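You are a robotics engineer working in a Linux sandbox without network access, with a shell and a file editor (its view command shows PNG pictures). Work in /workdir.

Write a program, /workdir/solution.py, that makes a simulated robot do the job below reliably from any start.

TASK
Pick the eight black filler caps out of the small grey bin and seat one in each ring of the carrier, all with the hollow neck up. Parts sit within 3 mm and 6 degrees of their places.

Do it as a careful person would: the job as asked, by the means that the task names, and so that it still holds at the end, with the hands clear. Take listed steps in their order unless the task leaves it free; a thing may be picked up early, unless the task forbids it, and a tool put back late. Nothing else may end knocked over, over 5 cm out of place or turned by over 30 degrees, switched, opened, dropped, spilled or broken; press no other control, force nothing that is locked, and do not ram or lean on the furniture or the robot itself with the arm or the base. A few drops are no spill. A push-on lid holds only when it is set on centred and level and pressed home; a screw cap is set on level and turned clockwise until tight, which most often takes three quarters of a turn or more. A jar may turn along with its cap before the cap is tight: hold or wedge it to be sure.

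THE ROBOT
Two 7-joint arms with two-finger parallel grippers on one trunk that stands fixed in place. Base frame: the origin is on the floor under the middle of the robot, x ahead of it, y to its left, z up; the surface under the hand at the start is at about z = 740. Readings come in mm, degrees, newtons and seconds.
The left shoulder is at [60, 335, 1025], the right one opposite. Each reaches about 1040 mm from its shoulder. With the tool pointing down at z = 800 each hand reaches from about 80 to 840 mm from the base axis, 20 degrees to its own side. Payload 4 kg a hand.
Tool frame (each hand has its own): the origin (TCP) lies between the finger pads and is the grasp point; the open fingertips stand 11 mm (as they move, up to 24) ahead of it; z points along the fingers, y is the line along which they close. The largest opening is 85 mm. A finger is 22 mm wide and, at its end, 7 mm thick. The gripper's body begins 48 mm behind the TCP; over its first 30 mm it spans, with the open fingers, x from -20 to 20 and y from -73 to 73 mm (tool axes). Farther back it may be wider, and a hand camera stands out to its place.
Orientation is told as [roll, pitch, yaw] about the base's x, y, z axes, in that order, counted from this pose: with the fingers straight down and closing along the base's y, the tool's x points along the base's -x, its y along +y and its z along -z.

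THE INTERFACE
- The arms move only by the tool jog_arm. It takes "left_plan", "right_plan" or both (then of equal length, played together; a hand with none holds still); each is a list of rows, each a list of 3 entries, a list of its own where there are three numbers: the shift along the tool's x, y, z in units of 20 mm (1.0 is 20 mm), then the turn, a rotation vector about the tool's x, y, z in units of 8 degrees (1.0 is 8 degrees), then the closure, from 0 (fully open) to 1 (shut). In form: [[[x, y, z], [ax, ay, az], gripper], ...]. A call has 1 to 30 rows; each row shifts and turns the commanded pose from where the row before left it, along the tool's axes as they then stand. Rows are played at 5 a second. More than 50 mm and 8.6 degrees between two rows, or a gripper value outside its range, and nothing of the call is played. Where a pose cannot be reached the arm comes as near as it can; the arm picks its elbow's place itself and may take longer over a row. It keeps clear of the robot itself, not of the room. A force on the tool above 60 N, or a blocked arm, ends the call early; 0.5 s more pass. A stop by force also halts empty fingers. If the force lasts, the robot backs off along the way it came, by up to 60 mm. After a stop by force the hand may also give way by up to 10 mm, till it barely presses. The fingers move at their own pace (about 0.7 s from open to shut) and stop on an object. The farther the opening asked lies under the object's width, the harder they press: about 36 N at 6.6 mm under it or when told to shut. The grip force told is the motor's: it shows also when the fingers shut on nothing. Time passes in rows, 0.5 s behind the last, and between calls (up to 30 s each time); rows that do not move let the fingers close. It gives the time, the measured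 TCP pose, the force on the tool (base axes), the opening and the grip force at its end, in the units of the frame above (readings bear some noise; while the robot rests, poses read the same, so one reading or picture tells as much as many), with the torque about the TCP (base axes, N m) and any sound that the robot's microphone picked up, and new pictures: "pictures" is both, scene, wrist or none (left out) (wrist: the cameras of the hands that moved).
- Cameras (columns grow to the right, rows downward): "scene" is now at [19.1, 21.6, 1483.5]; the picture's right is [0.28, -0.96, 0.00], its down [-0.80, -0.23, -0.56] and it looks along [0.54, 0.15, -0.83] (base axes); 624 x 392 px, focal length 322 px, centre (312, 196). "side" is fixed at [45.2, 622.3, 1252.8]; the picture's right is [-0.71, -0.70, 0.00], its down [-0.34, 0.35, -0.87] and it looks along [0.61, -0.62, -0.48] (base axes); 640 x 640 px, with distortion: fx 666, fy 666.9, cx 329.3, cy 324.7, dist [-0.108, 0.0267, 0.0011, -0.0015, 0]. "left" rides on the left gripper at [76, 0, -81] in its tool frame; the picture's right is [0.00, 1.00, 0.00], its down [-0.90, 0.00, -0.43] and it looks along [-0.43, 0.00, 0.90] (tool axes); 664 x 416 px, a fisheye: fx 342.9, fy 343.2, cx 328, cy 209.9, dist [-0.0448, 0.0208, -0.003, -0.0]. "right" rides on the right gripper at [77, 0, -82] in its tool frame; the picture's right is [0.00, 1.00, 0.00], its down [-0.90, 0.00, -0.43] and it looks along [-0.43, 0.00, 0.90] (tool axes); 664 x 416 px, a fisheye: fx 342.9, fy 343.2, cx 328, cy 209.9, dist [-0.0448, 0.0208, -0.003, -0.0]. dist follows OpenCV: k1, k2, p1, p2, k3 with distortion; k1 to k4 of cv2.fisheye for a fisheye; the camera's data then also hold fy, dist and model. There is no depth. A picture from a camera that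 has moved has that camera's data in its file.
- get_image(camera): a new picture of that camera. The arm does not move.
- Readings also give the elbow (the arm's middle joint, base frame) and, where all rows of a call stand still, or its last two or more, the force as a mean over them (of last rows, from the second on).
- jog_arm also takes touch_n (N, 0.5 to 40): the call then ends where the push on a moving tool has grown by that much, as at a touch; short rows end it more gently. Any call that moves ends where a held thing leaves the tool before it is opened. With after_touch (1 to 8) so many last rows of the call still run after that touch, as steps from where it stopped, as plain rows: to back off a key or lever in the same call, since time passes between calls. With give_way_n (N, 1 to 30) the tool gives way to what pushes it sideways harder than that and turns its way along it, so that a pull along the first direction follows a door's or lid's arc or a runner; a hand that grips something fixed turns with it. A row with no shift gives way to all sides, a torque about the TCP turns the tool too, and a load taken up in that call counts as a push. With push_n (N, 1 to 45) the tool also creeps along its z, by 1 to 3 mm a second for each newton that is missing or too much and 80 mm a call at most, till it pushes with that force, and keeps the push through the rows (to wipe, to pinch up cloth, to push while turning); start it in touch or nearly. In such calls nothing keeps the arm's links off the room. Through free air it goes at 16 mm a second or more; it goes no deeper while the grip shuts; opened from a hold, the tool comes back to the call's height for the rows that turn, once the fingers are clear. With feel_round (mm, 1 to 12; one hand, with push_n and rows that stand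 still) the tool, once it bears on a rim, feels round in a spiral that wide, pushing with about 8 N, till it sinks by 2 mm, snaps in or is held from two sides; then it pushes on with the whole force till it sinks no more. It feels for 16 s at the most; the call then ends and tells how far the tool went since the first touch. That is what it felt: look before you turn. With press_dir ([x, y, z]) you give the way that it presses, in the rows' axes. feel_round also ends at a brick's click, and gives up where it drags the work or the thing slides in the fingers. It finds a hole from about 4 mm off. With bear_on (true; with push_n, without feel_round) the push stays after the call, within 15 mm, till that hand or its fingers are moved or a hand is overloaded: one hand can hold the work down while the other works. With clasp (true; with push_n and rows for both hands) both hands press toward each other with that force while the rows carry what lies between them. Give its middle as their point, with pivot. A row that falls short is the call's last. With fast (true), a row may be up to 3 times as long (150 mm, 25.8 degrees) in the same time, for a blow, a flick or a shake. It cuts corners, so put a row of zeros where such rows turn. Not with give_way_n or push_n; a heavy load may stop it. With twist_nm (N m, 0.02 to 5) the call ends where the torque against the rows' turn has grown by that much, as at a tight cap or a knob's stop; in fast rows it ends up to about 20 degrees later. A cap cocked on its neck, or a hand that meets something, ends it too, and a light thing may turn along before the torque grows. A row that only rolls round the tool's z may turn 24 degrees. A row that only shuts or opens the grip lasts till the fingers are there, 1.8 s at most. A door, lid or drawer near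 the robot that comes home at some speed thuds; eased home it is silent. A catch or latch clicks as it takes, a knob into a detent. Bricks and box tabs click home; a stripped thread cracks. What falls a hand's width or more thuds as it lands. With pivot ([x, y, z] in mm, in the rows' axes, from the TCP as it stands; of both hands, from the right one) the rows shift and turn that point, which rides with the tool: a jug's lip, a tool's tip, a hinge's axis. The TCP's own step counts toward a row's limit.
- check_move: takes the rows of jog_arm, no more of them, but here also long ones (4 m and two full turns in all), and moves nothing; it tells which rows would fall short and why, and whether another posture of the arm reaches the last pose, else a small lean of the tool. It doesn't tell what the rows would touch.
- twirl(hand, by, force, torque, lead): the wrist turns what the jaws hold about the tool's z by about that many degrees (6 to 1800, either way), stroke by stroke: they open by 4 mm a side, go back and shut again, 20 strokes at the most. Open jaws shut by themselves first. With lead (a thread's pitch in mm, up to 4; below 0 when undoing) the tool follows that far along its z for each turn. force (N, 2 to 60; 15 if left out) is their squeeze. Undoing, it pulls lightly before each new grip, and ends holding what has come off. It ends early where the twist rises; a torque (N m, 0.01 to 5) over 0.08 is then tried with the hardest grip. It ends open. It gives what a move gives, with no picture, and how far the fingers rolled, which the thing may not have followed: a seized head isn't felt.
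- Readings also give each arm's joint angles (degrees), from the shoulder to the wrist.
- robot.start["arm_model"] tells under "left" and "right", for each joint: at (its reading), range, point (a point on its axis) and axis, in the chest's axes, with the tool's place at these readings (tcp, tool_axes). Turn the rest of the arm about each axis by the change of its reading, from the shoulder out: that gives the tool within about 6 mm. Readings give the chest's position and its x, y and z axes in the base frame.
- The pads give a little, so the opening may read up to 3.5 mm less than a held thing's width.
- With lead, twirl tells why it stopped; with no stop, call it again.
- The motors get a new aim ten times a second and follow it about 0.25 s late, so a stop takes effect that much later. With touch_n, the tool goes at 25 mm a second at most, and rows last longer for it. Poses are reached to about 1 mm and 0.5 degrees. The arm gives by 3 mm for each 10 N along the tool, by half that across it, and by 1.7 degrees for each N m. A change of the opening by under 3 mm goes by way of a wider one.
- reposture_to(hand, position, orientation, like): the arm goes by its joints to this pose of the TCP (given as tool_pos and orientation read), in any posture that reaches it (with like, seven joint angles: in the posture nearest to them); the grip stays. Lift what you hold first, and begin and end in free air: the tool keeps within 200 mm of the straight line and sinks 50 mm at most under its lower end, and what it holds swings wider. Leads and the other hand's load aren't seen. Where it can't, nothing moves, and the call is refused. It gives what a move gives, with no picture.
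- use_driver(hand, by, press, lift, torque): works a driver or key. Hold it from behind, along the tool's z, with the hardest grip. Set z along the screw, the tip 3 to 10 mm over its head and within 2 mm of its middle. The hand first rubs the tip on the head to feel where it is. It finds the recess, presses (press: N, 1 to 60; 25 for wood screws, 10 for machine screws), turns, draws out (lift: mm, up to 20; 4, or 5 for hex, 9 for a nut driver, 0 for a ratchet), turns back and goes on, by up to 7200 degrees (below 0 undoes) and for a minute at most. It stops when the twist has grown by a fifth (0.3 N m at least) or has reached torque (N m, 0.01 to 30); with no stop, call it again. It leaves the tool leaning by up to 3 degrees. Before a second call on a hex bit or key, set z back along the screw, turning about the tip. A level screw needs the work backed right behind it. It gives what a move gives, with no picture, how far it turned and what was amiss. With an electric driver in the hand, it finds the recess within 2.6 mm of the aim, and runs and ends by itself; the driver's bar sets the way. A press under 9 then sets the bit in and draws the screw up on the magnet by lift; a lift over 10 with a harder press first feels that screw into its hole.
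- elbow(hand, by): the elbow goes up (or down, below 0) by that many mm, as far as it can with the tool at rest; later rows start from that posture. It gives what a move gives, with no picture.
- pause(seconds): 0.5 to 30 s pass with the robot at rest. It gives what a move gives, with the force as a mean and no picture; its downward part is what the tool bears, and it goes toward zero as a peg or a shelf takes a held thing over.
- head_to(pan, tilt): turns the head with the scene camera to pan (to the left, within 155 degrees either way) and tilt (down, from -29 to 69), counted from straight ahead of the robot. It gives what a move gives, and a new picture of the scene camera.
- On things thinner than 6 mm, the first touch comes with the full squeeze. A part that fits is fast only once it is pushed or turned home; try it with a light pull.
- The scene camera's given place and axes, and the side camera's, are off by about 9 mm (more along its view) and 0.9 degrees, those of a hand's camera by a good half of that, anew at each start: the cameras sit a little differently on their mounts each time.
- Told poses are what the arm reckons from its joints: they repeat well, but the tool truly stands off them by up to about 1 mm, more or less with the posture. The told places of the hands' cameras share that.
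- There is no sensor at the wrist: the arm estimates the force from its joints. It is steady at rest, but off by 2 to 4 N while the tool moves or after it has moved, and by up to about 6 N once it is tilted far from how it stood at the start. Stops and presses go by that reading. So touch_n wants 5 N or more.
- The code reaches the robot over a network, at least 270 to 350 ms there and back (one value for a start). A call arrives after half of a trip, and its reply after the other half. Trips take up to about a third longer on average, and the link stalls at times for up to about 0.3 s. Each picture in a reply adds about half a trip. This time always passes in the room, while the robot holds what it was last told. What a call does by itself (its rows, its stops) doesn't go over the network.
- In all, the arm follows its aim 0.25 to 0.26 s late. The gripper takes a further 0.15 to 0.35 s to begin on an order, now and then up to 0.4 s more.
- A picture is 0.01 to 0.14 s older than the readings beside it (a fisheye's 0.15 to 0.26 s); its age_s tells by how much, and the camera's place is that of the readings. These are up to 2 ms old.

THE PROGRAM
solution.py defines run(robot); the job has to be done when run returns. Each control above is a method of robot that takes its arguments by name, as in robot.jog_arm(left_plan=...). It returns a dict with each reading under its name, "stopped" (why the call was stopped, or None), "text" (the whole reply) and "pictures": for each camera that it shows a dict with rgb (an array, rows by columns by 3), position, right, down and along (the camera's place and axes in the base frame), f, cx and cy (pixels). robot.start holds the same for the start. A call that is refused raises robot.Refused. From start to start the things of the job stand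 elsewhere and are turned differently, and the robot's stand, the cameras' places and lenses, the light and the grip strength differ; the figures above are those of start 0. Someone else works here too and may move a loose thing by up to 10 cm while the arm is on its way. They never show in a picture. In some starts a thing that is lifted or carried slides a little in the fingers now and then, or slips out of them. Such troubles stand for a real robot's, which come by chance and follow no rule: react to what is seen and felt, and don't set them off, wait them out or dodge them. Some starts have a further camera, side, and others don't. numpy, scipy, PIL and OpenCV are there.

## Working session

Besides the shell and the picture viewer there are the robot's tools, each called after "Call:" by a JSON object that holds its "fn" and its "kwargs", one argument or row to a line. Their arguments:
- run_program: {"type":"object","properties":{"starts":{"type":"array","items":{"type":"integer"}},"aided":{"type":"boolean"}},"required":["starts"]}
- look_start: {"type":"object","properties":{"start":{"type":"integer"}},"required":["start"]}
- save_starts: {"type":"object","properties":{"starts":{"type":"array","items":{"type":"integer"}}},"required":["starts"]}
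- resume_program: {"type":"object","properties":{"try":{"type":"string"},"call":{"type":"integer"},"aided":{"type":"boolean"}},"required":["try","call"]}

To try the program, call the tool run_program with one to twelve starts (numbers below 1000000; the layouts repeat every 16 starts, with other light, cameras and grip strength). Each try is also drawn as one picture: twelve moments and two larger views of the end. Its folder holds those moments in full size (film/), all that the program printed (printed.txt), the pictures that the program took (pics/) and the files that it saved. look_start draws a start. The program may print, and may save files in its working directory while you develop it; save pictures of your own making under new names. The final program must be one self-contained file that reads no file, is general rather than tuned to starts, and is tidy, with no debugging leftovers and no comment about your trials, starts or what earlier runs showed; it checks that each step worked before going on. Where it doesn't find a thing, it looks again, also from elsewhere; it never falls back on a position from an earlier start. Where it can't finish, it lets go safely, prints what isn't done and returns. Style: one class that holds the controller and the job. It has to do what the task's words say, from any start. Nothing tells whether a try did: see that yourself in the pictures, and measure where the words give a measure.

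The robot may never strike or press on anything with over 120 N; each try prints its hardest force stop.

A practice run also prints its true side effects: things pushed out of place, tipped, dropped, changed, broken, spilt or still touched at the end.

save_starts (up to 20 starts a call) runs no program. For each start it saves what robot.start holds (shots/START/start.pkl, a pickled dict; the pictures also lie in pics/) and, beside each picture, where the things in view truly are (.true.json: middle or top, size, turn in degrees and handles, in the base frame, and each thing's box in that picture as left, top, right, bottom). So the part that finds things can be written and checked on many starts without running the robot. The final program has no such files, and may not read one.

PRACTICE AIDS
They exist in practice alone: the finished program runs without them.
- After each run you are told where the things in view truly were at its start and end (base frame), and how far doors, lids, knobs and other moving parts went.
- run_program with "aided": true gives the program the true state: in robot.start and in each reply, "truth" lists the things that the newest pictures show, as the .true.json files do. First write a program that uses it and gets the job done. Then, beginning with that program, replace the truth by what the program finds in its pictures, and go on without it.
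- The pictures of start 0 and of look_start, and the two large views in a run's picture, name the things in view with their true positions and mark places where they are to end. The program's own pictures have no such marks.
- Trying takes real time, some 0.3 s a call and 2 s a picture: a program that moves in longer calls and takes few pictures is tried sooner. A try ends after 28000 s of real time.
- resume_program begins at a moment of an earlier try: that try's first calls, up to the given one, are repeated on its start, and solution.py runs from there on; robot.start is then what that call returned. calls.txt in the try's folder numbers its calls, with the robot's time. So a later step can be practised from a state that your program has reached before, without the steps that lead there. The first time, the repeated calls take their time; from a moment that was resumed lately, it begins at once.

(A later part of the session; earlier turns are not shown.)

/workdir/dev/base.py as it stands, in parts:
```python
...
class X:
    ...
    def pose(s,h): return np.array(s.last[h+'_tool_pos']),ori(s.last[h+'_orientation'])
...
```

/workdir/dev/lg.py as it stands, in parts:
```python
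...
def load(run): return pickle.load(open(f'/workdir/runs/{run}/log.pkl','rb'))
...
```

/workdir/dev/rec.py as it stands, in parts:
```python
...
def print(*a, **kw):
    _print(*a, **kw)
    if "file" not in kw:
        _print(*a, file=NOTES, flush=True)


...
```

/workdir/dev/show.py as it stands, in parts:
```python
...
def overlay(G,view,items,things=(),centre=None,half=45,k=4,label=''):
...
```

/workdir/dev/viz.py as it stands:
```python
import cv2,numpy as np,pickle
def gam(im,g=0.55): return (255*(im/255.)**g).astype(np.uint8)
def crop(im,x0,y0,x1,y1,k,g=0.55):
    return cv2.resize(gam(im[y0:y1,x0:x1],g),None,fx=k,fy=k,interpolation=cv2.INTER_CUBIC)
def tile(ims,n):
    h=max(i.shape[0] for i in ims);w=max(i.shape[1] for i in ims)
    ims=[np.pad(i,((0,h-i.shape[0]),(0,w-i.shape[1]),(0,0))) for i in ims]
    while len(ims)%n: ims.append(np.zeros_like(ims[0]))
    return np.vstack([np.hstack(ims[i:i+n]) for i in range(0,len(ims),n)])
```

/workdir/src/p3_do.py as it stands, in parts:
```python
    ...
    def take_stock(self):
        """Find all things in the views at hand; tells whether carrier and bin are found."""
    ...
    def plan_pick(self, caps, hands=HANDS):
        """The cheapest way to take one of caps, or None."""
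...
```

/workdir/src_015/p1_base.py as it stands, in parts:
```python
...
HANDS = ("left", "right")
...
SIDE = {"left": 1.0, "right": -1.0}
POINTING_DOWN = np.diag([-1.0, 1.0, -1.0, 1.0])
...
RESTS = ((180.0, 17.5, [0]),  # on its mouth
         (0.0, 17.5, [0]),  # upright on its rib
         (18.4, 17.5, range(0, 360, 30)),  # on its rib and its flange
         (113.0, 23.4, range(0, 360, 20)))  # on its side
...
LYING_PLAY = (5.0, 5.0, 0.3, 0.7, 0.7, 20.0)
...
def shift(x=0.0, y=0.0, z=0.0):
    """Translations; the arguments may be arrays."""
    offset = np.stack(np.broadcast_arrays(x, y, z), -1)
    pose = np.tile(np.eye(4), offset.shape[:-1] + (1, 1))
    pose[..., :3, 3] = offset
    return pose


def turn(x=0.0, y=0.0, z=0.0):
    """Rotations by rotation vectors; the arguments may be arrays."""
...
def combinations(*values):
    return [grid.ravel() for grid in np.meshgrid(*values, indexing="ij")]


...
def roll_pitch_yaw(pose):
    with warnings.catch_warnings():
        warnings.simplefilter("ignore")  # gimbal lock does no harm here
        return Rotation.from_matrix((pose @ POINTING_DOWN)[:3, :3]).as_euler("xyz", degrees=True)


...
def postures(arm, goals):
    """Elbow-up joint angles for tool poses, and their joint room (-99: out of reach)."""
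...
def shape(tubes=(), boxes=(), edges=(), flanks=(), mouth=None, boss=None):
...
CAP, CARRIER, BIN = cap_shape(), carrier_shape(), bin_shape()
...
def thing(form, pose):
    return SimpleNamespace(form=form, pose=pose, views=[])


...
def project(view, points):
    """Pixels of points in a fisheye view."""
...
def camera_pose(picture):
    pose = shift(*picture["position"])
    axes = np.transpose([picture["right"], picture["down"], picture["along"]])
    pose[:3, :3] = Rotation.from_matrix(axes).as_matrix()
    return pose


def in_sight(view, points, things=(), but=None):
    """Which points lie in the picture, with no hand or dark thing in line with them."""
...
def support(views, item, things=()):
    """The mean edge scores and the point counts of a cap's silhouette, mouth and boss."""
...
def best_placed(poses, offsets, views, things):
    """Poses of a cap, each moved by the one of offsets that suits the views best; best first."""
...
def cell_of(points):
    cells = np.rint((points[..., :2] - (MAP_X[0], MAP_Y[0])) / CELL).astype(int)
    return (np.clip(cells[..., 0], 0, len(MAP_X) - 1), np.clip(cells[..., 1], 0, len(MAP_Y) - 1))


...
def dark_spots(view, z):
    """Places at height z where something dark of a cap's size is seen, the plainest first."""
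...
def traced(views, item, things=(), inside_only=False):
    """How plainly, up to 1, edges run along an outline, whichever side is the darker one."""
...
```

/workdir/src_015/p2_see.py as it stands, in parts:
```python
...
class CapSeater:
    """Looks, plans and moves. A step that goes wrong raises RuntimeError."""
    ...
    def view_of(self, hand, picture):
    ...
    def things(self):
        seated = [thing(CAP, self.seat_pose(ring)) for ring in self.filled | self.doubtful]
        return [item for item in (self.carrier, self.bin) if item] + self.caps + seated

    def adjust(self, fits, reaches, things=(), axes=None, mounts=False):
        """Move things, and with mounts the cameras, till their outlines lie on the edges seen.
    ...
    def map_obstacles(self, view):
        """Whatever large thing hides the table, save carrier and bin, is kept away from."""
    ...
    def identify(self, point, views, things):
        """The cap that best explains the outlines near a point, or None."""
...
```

Call:
{"fn": "run_program", "kwargs": {
  "starts": [1000,1001,1002,1003,1004,1005,1006,1007,1008,1009,1010,1011]
}}

```text
start 1000: the program ran to its end; ended at 555 s after 249 calls; force stops 0; side effects: none; picture: runs/029_start1000/film.png
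truly, at the start (base frame, mm): ring carrier middle [578.0, 264.0, 772.0], turned -17.0 degrees; black filler cap middle [588.0, -72.0, 762.0], turned -70.0 degrees; black filler cap middle [570.0, -165.0, 762.0], turned -164.0 degrees; black filler cap middle [584.0, -250.0, 762.0], turned 160.0 degrees; black filler cap middle [671.0, -110.0, 762.0], turned 70.0 degrees; black filler cap middle [678.0, -208.0, 762.0], turned -140.0 degrees; black filler cap middle [760.0, -71.0, 762.0], turned -20.0 degrees; black filler cap middle [756.0, -158.0, 762.0], turned 115.0 degrees; black filler cap middle [758.0, -248.0, 762.0], turned 50.0 degrees; small parts bin middle [672.0, -160.0, 770.0], turned -90.0 degrees
truly, at the end (base frame, mm): ring carrier middle [578.0, 264.0, 772.0], turned -17.0 degrees; black filler cap middle [635.0, 314.0, 803.0], turned -31.0 degrees; black filler cap middle [675.0, 169.0, 803.0], turned 14.0 degrees; black filler cap middle [482.0, 360.0, 803.0], turned -47.0 degrees; black filler cap middle [712.0, 290.0, 803.0], turned 133.0 degrees; black filler cap middle [558.0, 337.0, 803.0], turned -54.0 degrees; black filler cap middle [521.0, 215.0, 803.0], turned 125.0 degrees; black filler cap middle [445.0, 238.0, 803.0], turned 118.0 degrees; black filler cap middle [599.0, 191.0, 803.0], turned -18.0 degrees; small parts bin middle [672.0, -160.0, 770.0], turned -90.0 degrees
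Done: all caps were seen to sit in their rings.

start 1001: the program ran to its end; ended at 560 s after 262 calls; force stops 0; side effects: none; picture: runs/029_start1001/film.png
truly, at the start (base frame, mm): ring carrier middle [585.0, 92.0, 772.0], turned 12.0 degrees; black filler cap middle [538.0, -172.0, 762.0], turned -70.0 degrees; black filler cap middle [517.0, -450.0, 757.0], turned 85.0 degrees; black filler cap middle [534.0, -350.0, 762.0], turned 160.0 degrees; black filler cap middle [621.0, -209.0, 762.0], turned 70.0 degrees; black filler cap middle [629.0, -307.0, 762.0], turned -140.0 degrees; black filler cap middle [710.0, -171.0, 762.0], turned -20.0 degrees; black filler cap middle [706.0, -258.0, 762.0], turned 115.0 degrees; black filler cap middle [872.0, -345.0, 757.0], turned -80.0 degrees; small parts bin middle [622.0, -260.0, 770.0], turned -90.0 degrees
truly, at the end (base frame, mm): ring carrier middle [585.0, 92.0, 772.0], turned 12.0 degrees; black filler cap middle [716.0, 54.0, 803.0], turned -85.0 degrees; black filler cap middle [689.0, 180.0, 803.0], turned 140.0 degrees; black filler cap middle [610.0, 162.0, 803.0], turned -98.0 degrees; black filler cap middle [482.0, 4.0, 803.0], turned 71.0 degrees; black filler cap middle [638.0, 38.0, 803.0], turned -64.0 degrees; black filler cap middle [533.0, 146.0, 803.0], turned 31.0 degrees; black filler cap middle [560.0, 21.0, 803.0], turned 117.0 degrees; black filler cap middle [454.0, 129.0, 803.0], turned 173.0 degrees; small parts bin middle [622.0, -260.0, 770.0], turned -90.0 degrees
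Done: all caps were seen to sit in their rings.

start 1002: the program ran to its end; ended at 494 s after 237 calls; force stops 0; side effects: none; picture: runs/029_start1002/film.png
truly, at the start (base frame, mm): ring carrier middle [551.0, 261.0, 772.0], turned -28.0 degrees; black filler cap middle [538.0, -22.0, 762.0], turned -70.0 degrees; black filler cap middle [407.0, -36.0, 757.0], turned 163.0 degrees; black filler cap middle [534.0, -199.0, 762.0], turned 160.0 degrees; black filler cap middle [621.0, -59.0, 762.0], turned 70.0 degrees; black filler cap middle [629.0, -157.0, 762.0], turned -140.0 degrees; black filler cap middle [710.0, -21.0, 762.0], turned -20.0 degrees; black filler cap middle [706.0, -108.0, 762.0], turned 115.0 degrees; black filler cap middle [619.0, -295.0, 757.0], turned 94.0 degrees; small parts bin middle [622.0, -110.0, 770.0], turned -90.0 degrees
truly, at the end (base frame, mm): ring carrier middle [551.0, 261.0, 772.0], turned -28.0 degrees; black filler cap middle [617.0, 298.0, 803.0], turned -29.0 degrees; black filler cap middle [415.0, 261.0, 803.0], turned 151.0 degrees; black filler cap middle [476.0, 375.0, 803.0], turned -177.0 degrees; black filler cap middle [687.0, 260.0, 803.0], turned 92.0 degrees; black filler cap middle [486.0, 223.0, 803.0], turned -133.0 degrees; black filler cap middle [556.0, 185.0, 803.0], turned -36.0 degrees; black filler cap middle [546.0, 336.0, 803.0], turned 108.0 degrees; black filler cap middle [627.0, 147.0, 803.0], turned 32.0 degrees; small parts bin middle [622.0, -110.0, 770.0], turned -90.0 degrees
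Done: all caps were seen to sit in their rings.

start 1003: the program ran to its end; ended at 554 s after 245 calls; force stops 0; side effects: none; picture: runs/029_start1003/film.png
truly, at the start (base frame, mm): ring carrier middle [563.0, 235.0, 772.0], turned 64.0 degrees; black filler cap middle [538.0, -72.0, 762.0], turned -70.0 degrees; black filler cap middle [543.0, -164.0, 762.0], turned 25.0 degrees; black filler cap middle [534.0, -250.0, 762.0], turned 160.0 degrees; black filler cap middle [621.0, -109.0, 762.0], turned 70.0 degrees; black filler cap middle [629.0, -207.0, 762.0], turned -140.0 degrees; black filler cap middle [710.0, -71.0, 762.0], turned -20.0 degrees; black filler cap middle [706.0, -158.0, 762.0], turned 115.0 degrees; black filler cap middle [878.0, -227.0, 757.0], turned -69.0 degrees; small parts bin middle [622.0, -160.0, 770.0], turned -90.0 degrees
truly, at the end (base frame, mm): ring carrier middle [563.0, 235.0, 772.0], turned 64.0 degrees; black filler cap middle [674.0, 315.0, 803.0], turned -29.0 degrees; black filler cap middle [558.0, 371.0, 803.0], turned -80.0 degrees; black filler cap middle [638.0, 243.0, 803.0], turned -70.0 degrees; black filler cap middle [568.0, 99.0, 803.0], turned 48.0 degrees; black filler cap middle [603.0, 171.0, 803.0], turned -10.0 degrees; black filler cap middle [489.0, 227.0, 803.0], turned -134.0 degrees; black filler cap middle [453.0, 155.0, 803.0], turned 141.0 degrees; black filler cap middle [522.0, 299.0, 803.0], turned 176.0 degrees; small parts bin middle [622.0, -160.0, 770.0], turned -90.0 degrees
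Done: all caps were seen to sit in their rings.

start 1004: the program ran to its end; ended at 585 s after 271 calls; force stops 0; side effects: none; picture: runs/029_start1004/film.png
truly, at the start (base frame, mm): ring carrier middle [543.0, 95.0, 772.0], turned 14.0 degrees; black filler cap middle [538.0, -172.0, 762.0], turned -70.0 degrees; black filler cap middle [401.0, -220.0, 757.0], turned 109.0 degrees; black filler cap middle [534.0, -350.0, 762.0], turned 160.0 degrees; black filler cap middle [621.0, -210.0, 762.0], turned 70.0 degrees; black filler cap middle [629.0, -308.0, 762.0], turned -140.0 degrees; black filler cap middle [710.0, -171.0, 762.0], turned -20.0 degrees; black filler cap middle [706.0, -258.0, 762.0], turned 115.0 degrees; black filler cap middle [740.0, -440.0, 757.0], turned -84.0 degrees; small parts bin middle [622.0, -260.0, 770.0], turned -90.0 degrees
truly, at the end (base frame, mm): ring carrier middle [543.0, 95.0, 772.0], turned 14.0 degrees; black filler cap middle [442.0, 5.0, 803.0], turned -39.0 degrees; black filler cap middle [567.0, 167.0, 803.0], turned 10.0 degrees; black filler cap middle [644.0, 185.0, 803.0], turned -75.0 degrees; black filler cap middle [675.0, 61.0, 803.0], turned -34.0 degrees; black filler cap middle [598.0, 42.0, 803.0], turned -128.0 degrees; black filler cap middle [411.0, 130.0, 803.0], turned 112.0 degrees; black filler cap middle [519.0, 24.0, 803.0], turned 119.0 degrees; black filler cap middle [489.0, 148.0, 803.0], turned 78.0 degrees; small parts bin middle [622.0, -260.0, 770.0], turned -90.0 degrees
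Done: all caps were seen to sit in their rings.

start 1005: the program ran to its end; ended at 588 s after 253 calls; force stops 0; side effects: none; picture: runs/029_start1005/film.png
truly, at the start (base frame, mm): ring carrier middle [633.0, 373.0, 772.0], turned 105.0 degrees; black filler cap middle [588.0, -22.0, 762.0], turned -70.0 degrees; black filler cap middle [487.0, -82.0, 757.0], turned 22.0 degrees; black filler cap middle [584.0, -200.0, 762.0], turned 160.0 degrees; black filler cap middle [671.0, -60.0, 762.0], turned 70.0 degrees; black filler cap middle [678.0, -158.0, 762.0], turned -140.0 degrees; black filler cap middle [760.0, -21.0, 762.0], turned -20.0 degrees; black filler cap middle [756.0, -108.0, 762.0], turned 115.0 degrees; black filler cap middle [758.0, -198.0, 762.0], turned 50.0 degrees; small parts bin middle [672.0, -110.0, 770.0], turned -90.0 degrees
truly, at the end (base frame, mm): ring carrier middle [633.0, 373.0, 772.0], turned 105.0 degrees; black filler cap middle [686.0, 427.0, 803.0], turned -13.0 degrees; black filler cap middle [725.0, 272.0, 803.0], turned 140.0 degrees; black filler cap middle [600.0, 240.0, 803.0], turned -82.0 degrees; black filler cap middle [665.0, 505.0, 803.0], turned 166.0 degrees; black filler cap middle [541.0, 473.0, 803.0], turned -8.0 degrees; black filler cap middle [581.0, 318.0, 803.0], turned -124.0 degrees; black filler cap middle [706.0, 351.0, 803.0], turned 150.0 degrees; black filler cap middle [561.0, 395.0, 803.0], turned 28.0 degrees
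Looking again: a cap slipped out of the right hand.
Done: all caps were seen to sit in their rings.

start 1006: the program ran to its end; ended at 507 s after 239 calls; force stops 0; side effects: none; picture: runs/029_start1006/film.png
truly, at the start (base frame, mm): ring carrier middle [563.0, 159.0, 772.0], turned 126.0 degrees; black filler cap middle [538.0, -172.0, 762.0], turned -70.0 degrees; black filler cap middle [543.0, -264.0, 762.0], turned 25.0 degrees; black filler cap middle [534.0, -350.0, 762.0], turned 160.0 degrees; black filler cap middle [621.0, -209.0, 762.0], turned 70.0 degrees; black filler cap middle [629.0, -307.0, 762.0], turned -140.0 degrees; black filler cap middle [710.0, -171.0, 762.0], turned -20.0 degrees; black filler cap middle [706.0, -258.0, 762.0], turned 115.0 degrees; black filler cap middle [580.0, -448.0, 757.0], turned 178.0 degrees; small parts bin middle [622.0, -260.0, 770.0], turned -90.0 degrees
truly, at the end (base frame, mm): ring carrier middle [563.0, 159.0, 772.0], turned 126.0 degrees; black filler cap middle [582.0, 25.0, 803.0], turned -59.0 degrees; black filler cap middle [487.0, 153.0, 803.0], turned -141.0 degrees; black filler cap middle [544.0, 294.0, 803.0], turned -69.0 degrees; black filler cap middle [685.0, 99.0, 803.0], turned -9.0 degrees; black filler cap middle [638.0, 164.0, 803.0], turned 8.0 degrees; black filler cap middle [534.0, 88.0, 803.0], turned 90.0 degrees; black filler cap middle [591.0, 229.0, 803.0], turned -86.0 degrees; black filler cap middle [440.0, 218.0, 803.0], turned 126.0 degrees; small parts bin middle [622.0, -260.0, 770.0], turned -90.0 degrees
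Done: all caps were seen to sit in their rings.

start 1007: the program ran to its end; ended at 572 s after 249 calls; force stops 0; side effects: none; picture: runs/029_start1007/film.png
truly, at the start (base frame, mm): ring carrier middle [563.0, 249.0, 772.0], turned 91.0 degrees; black filler cap middle [538.0, -72.0, 762.0], turned -70.0 degrees; black filler cap middle [382.0, -106.0, 757.0], turned 118.0 degrees; black filler cap middle [534.0, -250.0, 762.0], turned 160.0 degrees; black filler cap middle [621.0, -109.0, 762.0], turned 70.0 degrees; black filler cap middle [629.0, -207.0, 762.0], turned -140.0 degrees; black filler cap middle [660.0, 25.0, 757.0], turned -66.0 degrees; black filler cap middle [706.0, -158.0, 762.0], turned 115.0 degrees; black filler cap middle [726.0, -259.0, 762.0], turned -119.0 degrees; small parts bin middle [622.0, -160.0, 770.0], turned -90.0 degrees
truly, at the end (base frame, mm): ring carrier middle [563.0, 249.0, 772.0], turned 91.0 degrees; black filler cap middle [625.0, 370.0, 803.0], turned -14.0 degrees; black filler cap middle [498.0, 367.0, 803.0], turned -68.0 degrees; black filler cap middle [627.0, 211.0, 803.0], turned -59.0 degrees; black filler cap middle [630.0, 130.0, 803.0], turned -37.0 degrees; black filler cap middle [502.0, 128.0, 803.0], turned -54.0 degrees; black filler cap middle [500.0, 208.0, 803.0], turned 140.0 degrees; black filler cap middle [626.0, 290.0, 803.0], turned 129.0 degrees; black filler cap middle [499.0, 288.0, 803.0], turned 84.0 degrees; small parts bin middle [622.0, -160.0, 770.0], turned -90.0 degrees
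Done: all caps were seen to sit in their rings.

start 1008: the program ran to its end; ended at 539 s after 243 calls; force stops 0; side effects: none; picture: runs/029_start1008/film.png
truly, at the start (base frame, mm): ring carrier middle [588.0, 221.0, 772.0], turned 22.0 degrees; black filler cap middle [588.0, -22.0, 762.0], turned -70.0 degrees; black filler cap middle [593.0, -114.0, 762.0], turned 25.0 degrees; black filler cap middle [584.0, -200.0, 762.0], turned 160.0 degrees; black filler cap middle [671.0, -59.0, 762.0], turned 70.0 degrees; black filler cap middle [679.0, -157.0, 762.0], turned -140.0 degrees; black filler cap middle [791.0, -27.0, 762.0], turned 174.0 degrees; black filler cap middle [756.0, -108.0, 762.0], turned 115.0 degrees; black filler cap middle [758.0, -198.0, 762.0], turned 50.0 degrees; small parts bin middle [672.0, -110.0, 770.0], turned -90.0 degrees
truly, at the end (base frame, mm): ring carrier middle [588.0, 221.0, 772.0], turned 22.0 degrees; black filler cap middle [649.0, 176.0, 803.0], turned -90.0 degrees; black filler cap middle [677.0, 325.0, 803.0], turned 60.0 degrees; black filler cap middle [724.0, 206.0, 803.0], turned -38.0 degrees; black filler cap middle [501.0, 117.0, 803.0], turned 67.0 degrees; black filler cap middle [453.0, 235.0, 803.0], turned -52.0 degrees; black filler cap middle [527.0, 265.0, 803.0], turned -53.0 degrees; black filler cap middle [575.0, 146.0, 803.0], turned 70.0 degrees; black filler cap middle [602.0, 296.0, 803.0], turned -159.0 degrees
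Done: all caps were seen to sit in their rings.

start 1009: the program ran to its end; ended at 556 s after 253 calls; force stops 0; side effects: none; picture: runs/029_start1009/film.png
truly, at the start (base frame, mm): ring carrier middle [640.0, 290.0, 772.0], turned 177.0 degrees; black filler cap middle [588.0, -22.0, 762.0], turned -70.0 degrees; black filler cap middle [486.0, 123.0, 757.0], turned -96.0 degrees; black filler cap middle [584.0, -200.0, 762.0], turned 160.0 degrees; black filler cap middle [671.0, -59.0, 762.0], turned 70.0 degrees; black filler cap middle [679.0, -157.0, 762.0], turned -140.0 degrees; black filler cap middle [773.0, 117.0, 757.0], turned -37.0 degrees; black filler cap middle [756.0, -108.0, 762.0], turned 115.0 degrees; black filler cap middle [769.0, -307.0, 757.0], turned -67.0 degrees; small parts bin middle [672.0, -110.0, 770.0], turned -90.0 degrees
truly, at the end (base frame, mm): ring carrier middle [640.0, 290.0, 772.0], turned 177.0 degrees; black filler cap middle [764.0, 348.0, 803.0], turned -19.0 degrees; black filler cap middle [677.0, 225.0, 803.0], turned 50.0 degrees; black filler cap middle [522.0, 360.0, 803.0], turned -58.0 degrees; black filler cap middle [683.0, 352.0, 803.0], turned 73.0 degrees; black filler cap middle [517.0, 232.0, 803.0], turned -54.0 degrees; black filler cap middle [597.0, 229.0, 803.0], turned 161.0 degrees; black filler cap middle [603.0, 356.0, 803.0], turned 125.0 degrees; black filler cap middle [757.0, 221.0, 803.0], turned -43.0 degrees
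Done: all caps were seen to sit in their rings.

start 1010: the program ran to its end; ended at 2258 s after 679 calls; force stops 0; side effects: none; picture: runs/029_start1010/film.png
truly, at the start (base frame, mm): ring carrier middle [612.0, 371.0, 772.0], turned -111.0 degrees; black filler cap middle [538.0, 28.0, 762.0], turned -70.0 degrees; black filler cap middle [842.0, -144.0, 757.0], turned -149.0 degrees; black filler cap middle [534.0, -150.0, 762.0], turned 160.0 degrees; black filler cap middle [621.0, -9.0, 762.0], turned 70.0 degrees; black filler cap middle [629.0, -107.0, 762.0], turned -140.0 degrees; black filler cap middle [710.0, 29.0, 762.0], turned -20.0 degrees; black filler cap middle [706.0, -58.0, 762.0], turned 115.0 degrees; black filler cap middle [481.0, -257.0, 757.0], turned 126.0 degrees; small parts bin middle [622.0, -60.0, 770.0], turned -90.0 degrees
truly, at the end (base frame, mm): ring carrier middle [612.0, 371.0, 772.0], turned -111.0 degrees; black filler cap middle [686.0, 386.0, 803.0], turned -20.0 degrees; black filler cap middle [566.0, 431.0, 803.0], turned -108.0 degrees; black filler cap middle [629.0, 235.0, 803.0], turned -66.0 degrees; black filler cap middle [715.0, 460.0, 803.0], turned 159.0 degrees; black filler cap middle [511.0, 281.0, 803.0], turned -102.0 degrees; black filler cap middle [213.0, -69.0, 763.0], turned 171.0 degrees; black filler cap middle [658.0, 311.0, 803.0], turned 122.0 degrees; black filler cap middle [595.0, 505.0, 803.0], turned 97.0 degrees
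Looking again: a cap slipped out of the right hand.
Looking again: no loose cap is found within reach.
Looking again: no loose cap is found within reach.
Looking again: no loose cap is found within reach.
Looking again: no loose cap is found within reach.
Looking again: no loose cap is found within reach.
Looking again: no loose cap is found within reach.
Looking again: no loose cap is found within reach.
Looking again: no loose cap is found within reach.
Looking again: no loose cap is found within reach.
Looking again: no loose cap is found within reach.
Looking again: no loose cap is found within reach.
Looking again: no loose cap is found within reach.
Not done: 1 rings are not seen to hold a cap.

start 1011: the program ran to its end; ended at 696 s after 295 calls; force stops 0; side effects: none; picture: runs/029_start1011/film.png
truly, at the start (base frame, mm): ring carrier middle [587.0, 321.0, 772.0], turned 72.0 degrees; black filler cap middle [538.0, -72.0, 762.0], turned -70.0 degrees; black filler cap middle [543.0, -164.0, 762.0], turned 25.0 degrees; black filler cap middle [534.0, -250.0, 762.0], turned 160.0 degrees; black filler cap middle [621.0, -110.0, 762.0], turned 70.0 degrees; black filler cap middle [628.0, -208.0, 762.0], turned -140.0 degrees; black filler cap middle [578.0, 65.0, 757.0], turned 140.0 degrees; black filler cap middle [706.0, -158.0, 762.0], turned 115.0 degrees; black filler cap middle [382.0, -269.0, 757.0], turned -117.0 degrees; small parts bin middle [622.0, -160.0, 770.0], turned -90.0 degrees
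truly, at the end (base frame, mm): ring carrier middle [587.0, 321.0, 772.0], turned 72.0 degrees; black filler cap middle [684.0, 417.0, 803.0], turned -24.0 degrees; black filler cap middle [538.0, 378.0, 803.0], turned -166.0 degrees; black filler cap middle [636.0, 263.0, 803.0], turned -64.0 degrees; black filler cap middle [612.0, 187.0, 803.0], turned -38.0 degrees; black filler cap middle [490.0, 225.0, 803.0], turned -55.0 degrees; black filler cap middle [563.0, 455.0, 803.0], turned 115.0 degrees; black filler cap middle [660.0, 340.0, 803.0], turned 147.0 degrees; black filler cap middle [514.0, 301.0, 803.0], turned 140.0 degrees; small parts bin middle [622.0, -160.0, 770.0], turned -90.0 degrees
Looking again: a cap slipped out of the right hand.
Looking again: a cap slipped out of the right hand.
Done: all caps were seen to sit in their rings.
```

View /workdir/runs/029_start1010/film.png

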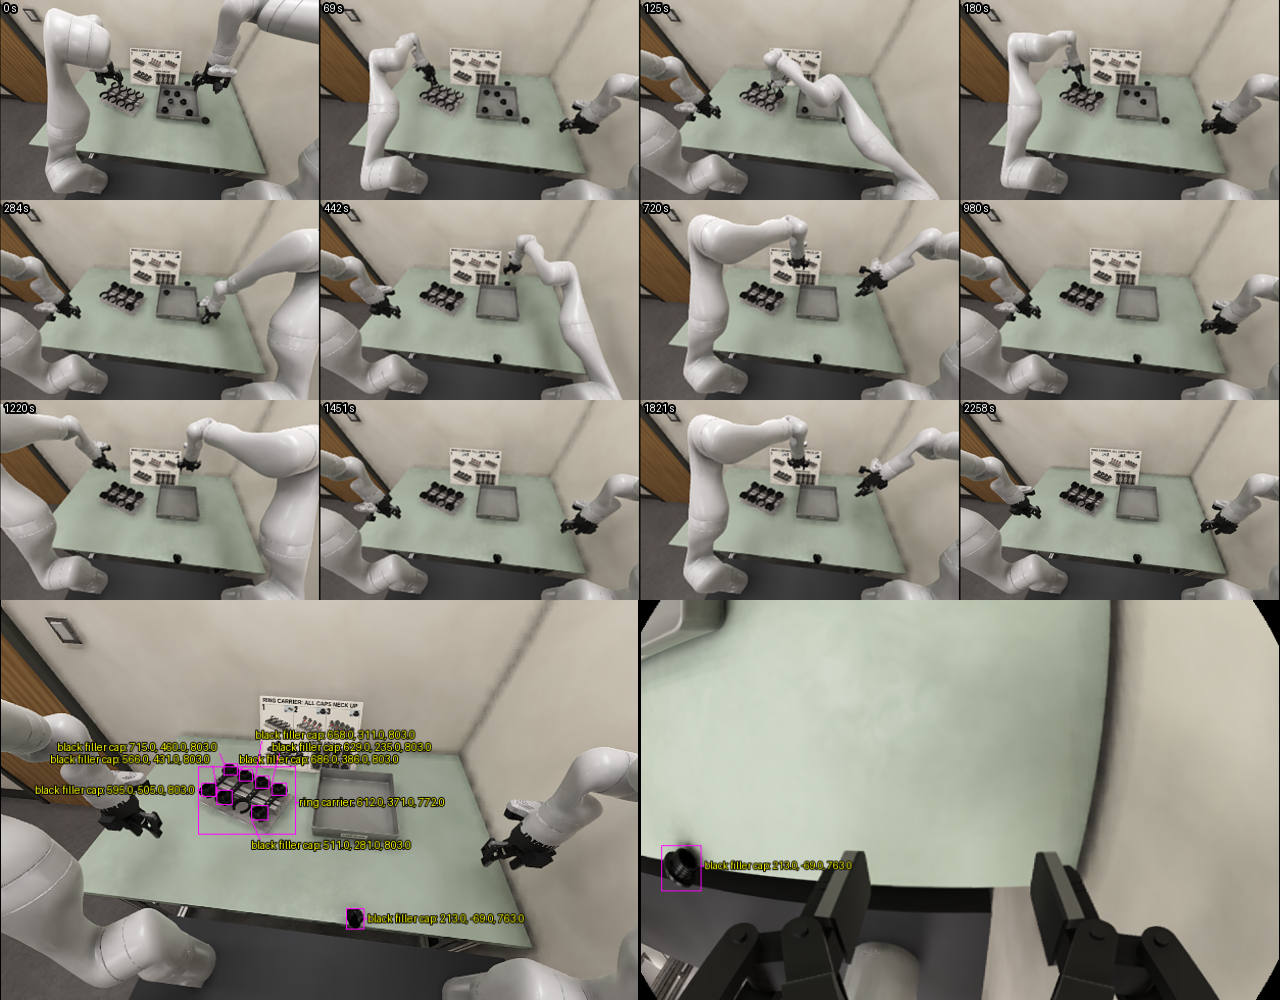

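```bash
cd /workdir && ls runs/029_start1010 runs/029_start1010/pics | head -20; ls runs/029_start1010/pics | wc -l; grep -n -i -E "thud|left the tool" runs/029_start1010/calls.txt | head; sed -n 1,3p runs/029_start1010/calls.txt | cut -c1-200
```

```text
runs/029_start1010:
calls.txt
film
film.png
pics
printed.txt
solution.py

runs/029_start1010/pics:
000_left.json
000_left.png
000_right.json
000_right.png
000_scene.json
000_scene.png
000_side.json
000_side.png
004_left.json
004_left.png
008_right.json
368
1 7.3 s reposture_to
2 8.6 s pause
3 9.0 s get_image
```

Call:
{"fn": "save_starts", "kwargs": {
  "starts": [1010]
}}

```text
shots/1010: start.pkl, pics/000_scene.true.json, pics/000_right.true.json, pics/000_left.true.json, pics/000_side.true.json
```

```bash
cd /workdir && cat runs/029_start1010/pics/004_left.json; echo; ls runs/029_start1010/pics/*.png | sed 's/.*\///;s/.png//' | tr '\n' ' ' | cut -c1-1500; echo; sed -n '170,185p;225,262p' runs/029_start1010/calls.txt | tr '\n' ';'; cat dev/show.py
```

```text
{"position": [645.1, 188.9, 1125.6], "right": [-0.0034, -1.0, 0.0022], "down": [-1.0, 0.0034, 0.0089], "along": [-0.0089, -0.0022, -1.0], "f": 342.9, "cx": 328.0, "cy": 209.9, "fy": 343.2, "dist": [-0.0448, 0.0208, -0.003, -0.0], "model": "fisheye", "age_s": 0.161}
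000_left 000_right 000_scene 000_side 004_left 008_right 015_left 019_left 027_left 031_left 037_left 044_right 048_right 056_right 059_right 066_right 074_left 078_left 086_left 090_left 096_left 100_left 104_left 111_left 114_left 120_left 126_right 129_right 136_right 140_right 145_right 150_right 153_right 164_left 166_right 177_left 180_left 186_left 190_left 193_left 205_left 207_right 219_left 223_right 228_left 234_right 237_right 242_right 245_right 255_left 257_right 268_left 271_left 277_left 280_left 283_right 286_left 290_right 293_left 297_right 301_left 304_right 308_left 312_right 316_left 319_right 322_left 325_right 329_left 333_right 336_left 339_right 343_left 347_right 353_left 357_left 360_left 363_right 366_left 370_right 373_left 377_right 381_left 384_right 387_left 391_right 397_left 401_left 404_left 407_right 410_left 413_right 417_left 421_right 424_left 427_right 431_left 435_right 440_left 444_left 447_left 451_right 454_left 457_right 460_left 464_right 468_left 471_right 474_left 478_right 484_left 488_left 491_left 494_right 497_left 500_right 503_left 508_right 511_left 514_right 517_left 521_right 527_left 531_left 534_left 537_right 540_left 543_right 546_left 550_right 554_left 557_right 560_left 564_right 569_left 574_left 577_left 580_right 583_left 586_right 589_left 593_right 596_left 599_right 603_left 607_right 612_left 616_left 619_left 622_right 625_left 628_right 632_left 636_right 639_left 642_right 645_left 649_right 655_left 6

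170 382.7 s pause;171 383.1 s get_image;172 387.3 s jog_arm;173 389.0 s jog_arm;174 390.5 s jog_arm;175 392.2 s jog_arm;176 397.0 s reposture_to;177 400.1 s reposture_to;178 401.6 s jog_arm;179 405.1 s reposture_to;180 412.1 s reposture_to;181 413.5 s pause;182 413.9 s get_image;183 417.4 s reposture_to;184 418.7 s pause;185 419.1 s get_image;225 511.1 s reposture_to;226 512.5 s pause;227 512.8 s get_image;228 515.8 s jog_arm;229 517.1 s pause;230 517.5 s get_image;231 521.0 s jog_arm;232 522.4 s jog_arm;233 523.9 s jog_arm;234 525.2 s pause;235 525.6 s get_image;236 529.0 s reposture_to;237 530.3 s pause;238 530.7 s get_image;239 534.1 s reposture_to;240 535.4 s pause;241 535.8 s get_image;242 546.2 s reposture_to;243 547.6 s pause;244 548.0 s get_image;245 555.0 s reposture_to;246 556.4 s pause;247 556.8 s get_image;248 568.3 s reposture_to;249 569.7 s pause;250 570.1 s get_image;251 574.8 s reposture_to;252 581.9 s reposture_to;253 583.3 s pause;254 583.6 s get_image;255 599.5 s reposture_to;256 600.9 s pause;257 601.3 s get_image;258 606.2 s reposture_to;259 607.6 s pause;260 608.0 s get_image;261 632.9 s reposture_to;262 634.3 s pause;import cv2,numpy as np
from viz import tile
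def overlay(G,view,items,things=(),centre=None,half=45,k=4,label=''):
    im=cv2.cvtColor((255*(np.clip(view.grey,0,255)/255)**.55).astype(np.uint8),cv2.COLOR_GRAY2BGR)
    if centre is None: x0=y0=0; im=cv2.resize(im,None,fx=k,fy=k,interpolation=cv2.INTER_CUBIC)
    else:
        c=G['project'](view,np.array(centre,float)[None])[0]; x0,y0=int(c[0]-half),int(c[1]-half)
        im=cv2.warpAffine(im,np.array([[k,0,-k*x0+(k-1)/2],[0,k,-k*y0+(k-1)/2]],float),(int(2*half*k),int(2*half*k)),flags=cv2.INTER_CUBIC)
    for it,col in items:
        P=G['visible_outline'](view,it,things).points
        for p in G['project'](view,P):
            cv2.circle(im,(int(round((p[0]-x0)*k+(k-1)/2)),int(round((p[1]-y0)*k+(k-1)/2))),1,col,-1)
    cv2.putText(im,label,(3,14),0,.5,(0,255,255),1)
    return im
```

```bash
cd /workdir && cat > dev/frompics.py <<'E'
exec(open('/workdir/dev/lg.py').read())
import json,os
def pic_list(run):
    return [(int(os.path.basename(f)[:-4].split('_')[0]),os.path.basename(f)[:-4].split('_')[1],f) for f in sorted(glob.glob(f'runs/{run}/pics/*.png')) if not os.path.basename(f).startswith('000')]
def pic_view(J,entry,opening=51.0):
    n,h,f=entry; p=json.load(open(f[:-4]+'.json')); p['rgb']=cv2.imread(f)[...,::-1].copy()
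    tool=camera_pose(p)@np.linalg.inv(J.nominal[h])
    J.now=dict(J.now); J.now[h+'_tool_pos']=tool[:3,3].tolist(); J.now[h+'_orientation']=roll_pitch_yaw(tool).tolist(); J.now[h+'_gripper_width']=opening
    a,_=postures(J.arms[h],tool[None]); J.now[h+'_joint angles']=a[0].tolist()
    v=J.view_of(h,p); v.n=n; return v
def from_pics(run,start):
    S=pickle.load(open(f'shots/{start}/start.pkl','rb')); J=CapSeater(SimpleNamespace(start=S)); J.nominal=dict(J.mounts); P=pic_list(run)
    J.views=[J.view_of(h,S['pictures'][h]) for h in HANDS]+[pic_view(J,e,85.0) for e in P[:2]]
    J.take_stock(); return J,P
E
cat > dev/t_edge.py <<'E'
exec(open('/workdir/dev/frompics.py').read())
J,P=from_pics('029_start1010',1010)
J.caps=[]; c=np.array([213,-69,763.]); ims=[]
V=[pic_view(J,e) for e in P if 283<=e[0]<=322]
for v in V:
    J.map_obstacles(v)
    px=project(v,c[None])[0]; d=dark_spots(v,J.table_z+23); near=d[np.linalg.norm(d-c,axis=1)<25]
    print(v.n,v.hand,v.pose[:3,3],px,in_sight(v,c[None]),near,J.free_room[cell_of(c)])
    if 0<px[0]<664 and 0<px[1]<416: ims.append(show.overlay(G,v,[],centre=c,half=60,k=2.5,label=str(v.n)))
m=np.dstack([J.other_seen*120,J.table_seen*200,(J.free_room==0)*255]).astype(np.uint8)[::-1,::-1]
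m=cv2.resize(m,(900,int(900*m.shape[0]/m.shape[1])),interpolation=0); t=tile(ims,3); t=cv2.resize(t,(900,int(900*t.shape[0]/t.shape[1])))
cv2.imwrite('v/a.png',np.vstack([t,m]))
E
python3 dev/t_edge.py
```

```text
283 right [ 646.4 -190.8 1123.7] [246.4 493.8] [False] [] 486.231426380484
286 left [ 529.9  226.3 1123.1] [597.9  95.1] [ True] [[218.  -57.  764.1]] 15.0
290 right [ 534.1 -226.5 1123.3] [ 66.  178.1] [ True] [] 15.0
293 left [ 723.3   87.5 1123.3] [422.8 521.2] [False] [] 15.0
297 right [ 725.6  -90.  1123.5] [312.8 526.6] [False] [] 15.0
301 left [ 671.1  386.3 1122.9] [646.4 361.3] [False] [] 15.0
304 right [ 674.4 -387.9 1124.1] [ 54.2 398.7] [False] [] 15.0
308 left [ 413.6  148.3 1122.6] [495.6 366.8] [False] [] 15.0
312 right [ 416.1 -150.  1123.4] [256.3 377.1] [ True] [] 15.0
316 left [ 643.2  187.7 1122.1] [488.7 481.8] [False] [] 15.0
319 right [ 645.5 -190.4 1122.9] [245.  495.3] [False] [] 15.0
322 left [ 530.8  226.4 1122.3] [597.4  95.3] [ True] [[218.  -57.  764.1]] 15.0
```

View /workdir/v/a.png

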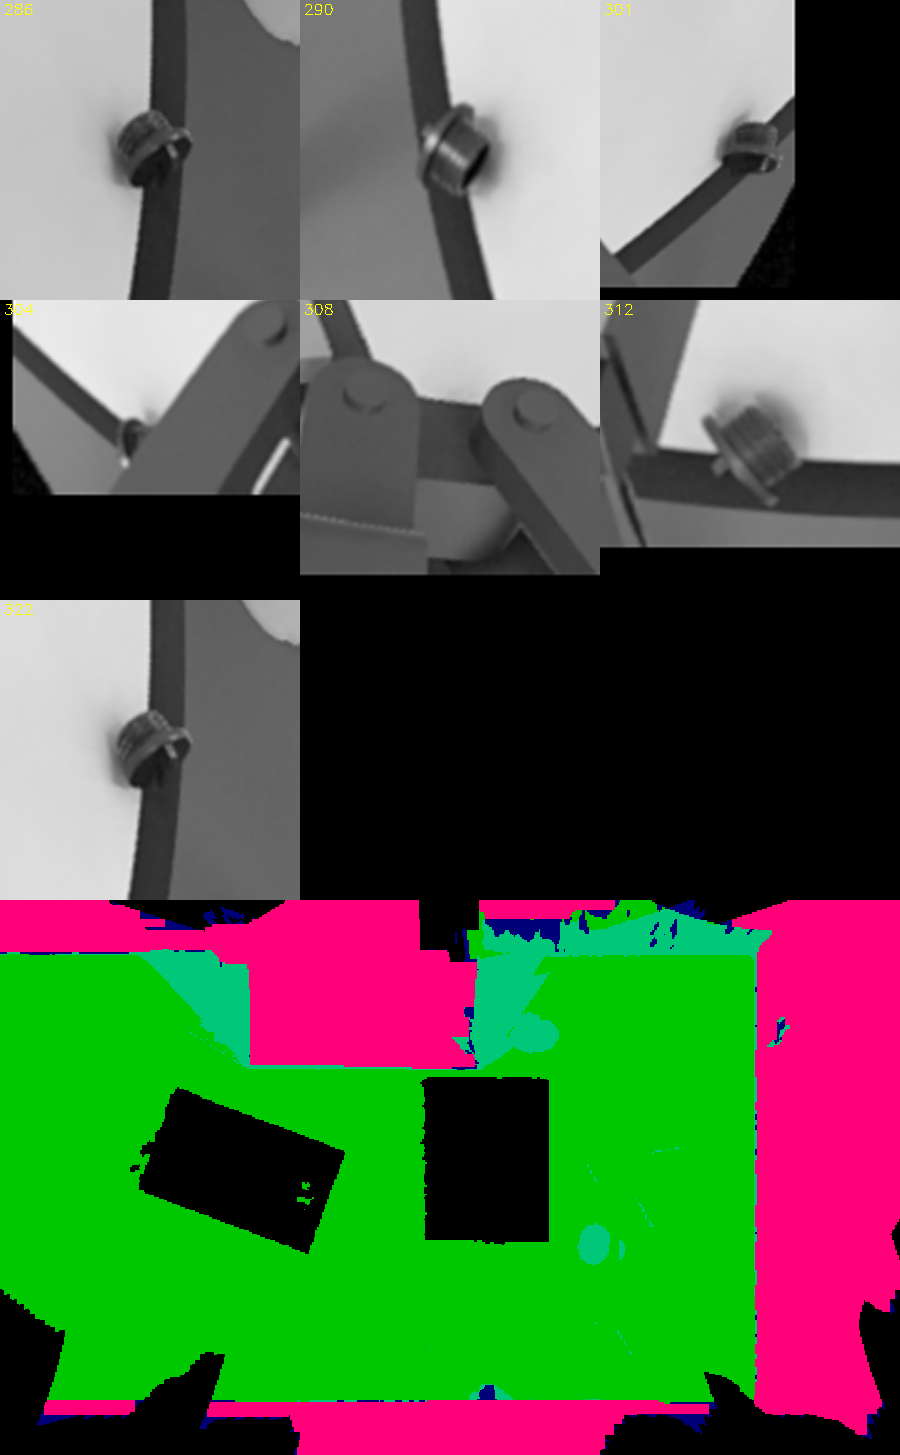

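```bash
cd /workdir && cat > dev/t_edge.py <<'E'
exec(open('/workdir/dev/frompics.py').read())
J,P=from_pics('029_start1010',1010)
J.caps=[]; c=np.array([213,-69,763.]); ims=[]
V={e[0]:pic_view(J,e) for e in P if 283<=e[0]<=322}
for v in V.values(): J.map_obstacles(v)
FLOOR=shape(boxes=[((-900,-900,-700),(0,900,0))]); floor=thing(FLOOR,shift(200,0,J.table_z))
for ns in ([286],[290],[312],[286,290,312]):
    for th in ([],[floor]):
        cap=J.identify(np.array([218,-60,764.]),[V[n] for n in ns],J.things()+th)
        print(ns,len(th),cap and (cap.pose[:3,3],cap.pose[:3,2].round(2)*100))
if cap:
    J.caps=[cap]; p=J.plan_pick([cap]); print(p and (p.hand,p.cost,p.tilt,p.grip.width,p.high[:3,3],roll_pitch_yaw(p.high)))
for x in (200,230,260,290):
  for y in (100,160,220):
    out=[]
    for yaw in (0,30,60,90):
        for h in HANDS:
            g=shift(x,SIDE[h]*y,J.table_z+280)@turn(z=SIDE[h]*(yaw-180))@turn(y=-25)@turn(z=180)@POINTING_DOWN
            out.append(int(postures(J.arms[h],g[None])[1][0]))
    print(x,y,out)
E
python3 dev/t_edge.py
```

```text
[286] 0 None
[286] 1 None
[290] 0 None
[290] 1 None
[312] 0 None
[312] 1 None
[286, 290, 312] 0 None
[286, 290, 312] 1 None
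200 100 [30, 30, 30, 30, 22, 22, 15, 15]
200 160 [23, 23, 27, 26, 19, 19, 12, 12]
200 220 [14, 14, 24, 24, 18, 18, 12, 12]
230 100 [28, 28, 34, 34, 25, 25, 17, 17]
230 160 [21, 21, 30, 30, 22, 22, 15, 15]
230 220 [12, 12, 28, 28, 22, 22, 15, 14]
260 100 [26, 26, 38, 38, 29, 29, 20, 20]
260 160 [19, 19, 35, 35, 26, 26, 18, 18]
260 220 [11, 11, 28, 28, 25, 25, 18, 18]
290 100 [24, 24, 36, 36, 33, 33, 23, 23]
290 160 [17, 17, 34, 34, 30, 30, 21, 21]
290 220 [10, 10, 27, 28, 29, 29, 21, 21]
```

```bash
cd /workdir && cat > dev/t_edge.py <<'E'
exec(open('/workdir/dev/frompics.py').read())
J,P=from_pics('029_start1010',1010)
J.caps=[]; c=np.array([213,-69,763.]); ims=[]
V={e[0]:pic_view(J,e) for e in P if 283<=e[0]<=322}
FLOOR=shape(boxes=[((-900,-900,-700),(0,900,0))]); floor=thing(FLOOR,shift(200,0,J.table_z))
things=J.things()+[floor]; print(J.table_z)
for ns in ([312],[286,290,312]):
    views=[V[n] for n in ns]
    offsets = np.transpose(combinations(np.arange(-12, 13, 3.0), np.arange(-12, 13, 3.0), [0])); trials=[]
    for lean, height, yaws in RESTS:
        poses = shift(*c[:2], J.table_z + height) @ turn(z=yaws) @ turn(lean)
        trials += best_placed(poses, offsets, views, things)[:2]
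    for pose in trials:
        cap=thing(CAP,pose); J.adjust([(cap, views, LYING_PLAY)], (5, 3, 2, 2), things)
        s,n=support(views,cap,things); print(ns,cap.pose[:3,3],cap.pose[:3,2]*100,s*100,n,round(traced(views,cap,things),2),round(traced(views,cap),2))
    for n in (286,290,312):
        ims.append(show.overlay(G,V[n],[(thing(CAP,trials[-2]),(0,0,255)),(cap,(0,255,0))],things,centre=c,half=45,k=3.5,label=str(n)))
cv2.imwrite('v/a.png',tile(ims,3))
E
python3 dev/t_edge.py
```

```text
741.052916406967
[312] [201.  -81.  758.6] [   0.   -0. -100.] [0. 0. 0.] [0. 0. 0.] 0.0 -0.06
[312] [225.1 -73.9 758.6] [  0.   0. 100.] [ 0.  49.3  5.2] [ 0. 32. 26.] 0.24 0.16
[312] [202.  -57.7 758.6] [-27.5  15.6  94.9] [ 0.  65.9 35.6] [ 0. 18. 14.] 0.17 0.27
[312] [202.1 -58.2 758.5] [ 1.4 31.5 94.9] [ 0.  43.1 25.9] [ 0. 16. 19.] 0.13 0.24
[312] [201.  -81.  764.5] [  0.  -92.1 -39.1] [0. 0. 0.] [0. 0. 0.] 0.0 -0.06
[312] [201.  -81.  764.5] [ 31.5 -86.5 -39.1] [0. 0. 0.] [0. 0. 0.] 0.0 -0.03
[286, 290, 312] [201.  -81.  758.6] [   0.   -0. -100.] [0. 0. 0.] [0. 0. 0.] 0.0 -0.1
[286, 290, 312] [204.  -79.  758.6] [  0.  -0. 100.] [ 0.  20.5 17.8] [ 0. 96. 60.] 0.08 0.12
[286, 290, 312] [209.4 -82.2 758.6] [-14.9 -27.8  94.9] [ 0.  39.1 18.3] [ 0. 90. 38.] 0.18 0.2
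[286, 290, 312] [209.4 -82.3 758.6] [-27.1 -16.1  94.9] [ 0.  38.8 18.6] [ 0. 89. 29.] 0.19 0.17
[286, 290, 312] [213.  -68.7 764.5] [ 78.3 -48.5 -39.1] [ 0.  59.4  0. ] [ 0. 26.  0.] 0.16 0.14
[286, 290, 312] [216.5 -80.9 764.5] [ 90.5 -17.  -39.1] [ 0.  51.3  0. ] [ 0. 24.  0.] 0.18 0.13
```

View /workdir/v/a.png

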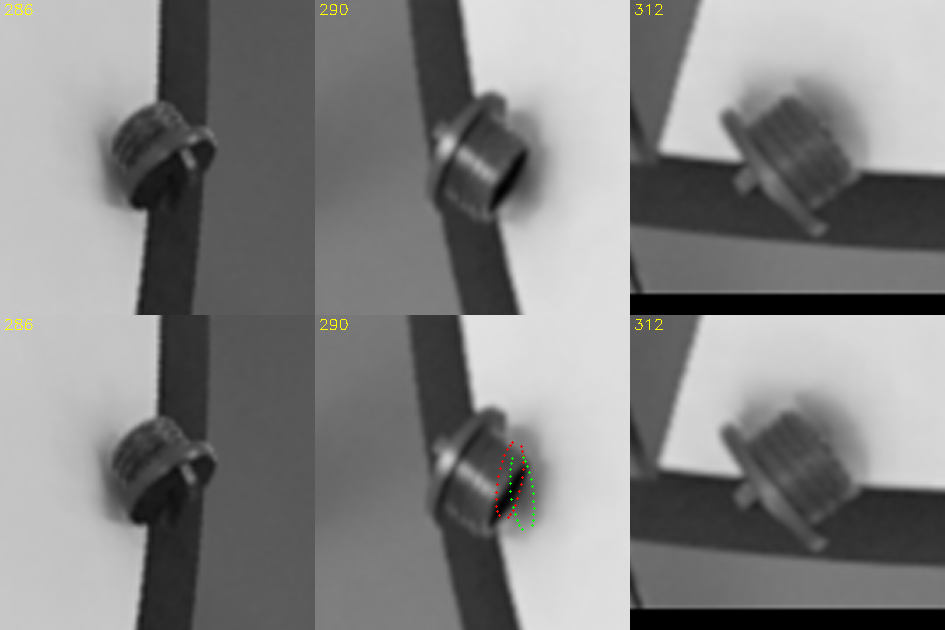

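```bash
cd /workdir && sed -i 's/(-900,-900,-700),(0,900,0)/(-900,-900,0),(0,900,0)/' dev/t_edge.py && python3 dev/t_edge.py
```

```text
741.052916406967
[312] [208.2 -62.3 758.6] [  -0.    0. -100.] [69.3  0.   0. ] [19.  0.  0.] 0.6 0.47
[312] [202.6 -56.6 758.6] [  0.   0. 100.] [41.4  5.8 26.8] [11. 18. 23.] 0.19 0.31
[312] [202.9 -57.6 758.6] [-31.5  -1.6  94.9] [43.6 31.7 31.6] [12. 20. 14.] 0.16 0.3
[312] [202.4 -58.5 758.5] [-28.   14.6  94.9] [33.  61.3 32.1] [10. 19. 14.] 0.15 0.29
[312] [207.1 -65.5 764.5] [-61.1 -68.9 -39. ] [67.4  0.   0. ] [28.  0.  0.] 0.58 0.46
[312] [208.7 -65.5 764.4] [-14.4  90.9 -39. ] [70.2  0.   0. ] [21.  0.  0.] 0.7 0.54
[286, 290, 312] [207.3 -70.8 758.4] [   0.    -0.1 -100. ] [74.6  0.   0. ] [105.   0.   0.] 0.59 0.37
[286, 290, 312] [206.5 -69.6 758.6] [  0.  -0. 100.] [71.   7.3  8.7] [66. 96. 60.] 0.22 0.21
[286, 290, 312] [209.3 -66.8 758.6] [-26.2  17.6  94.9] [67.4 17.1  5.7] [69. 85. 27.] 0.19 0.16
[286, 290, 312] [203.2 -76.7 758.5] [  9.8 -30.   94.9] [62.7 29.3  9.5] [65. 96. 59.] 0.25 0.2
[286, 290, 312] [213.  -69.3 764.5] [ 50.2 -77.  -39.4] [86.3  0.   0. ] [72.  0.  0.] 0.75 0.58
[286, 290, 312] [213.  -69.3 764.5] [ 49.9 -77.3 -39.3] [86.3  0.   0. ] [72.  0.  0.] 0.75 0.58
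```

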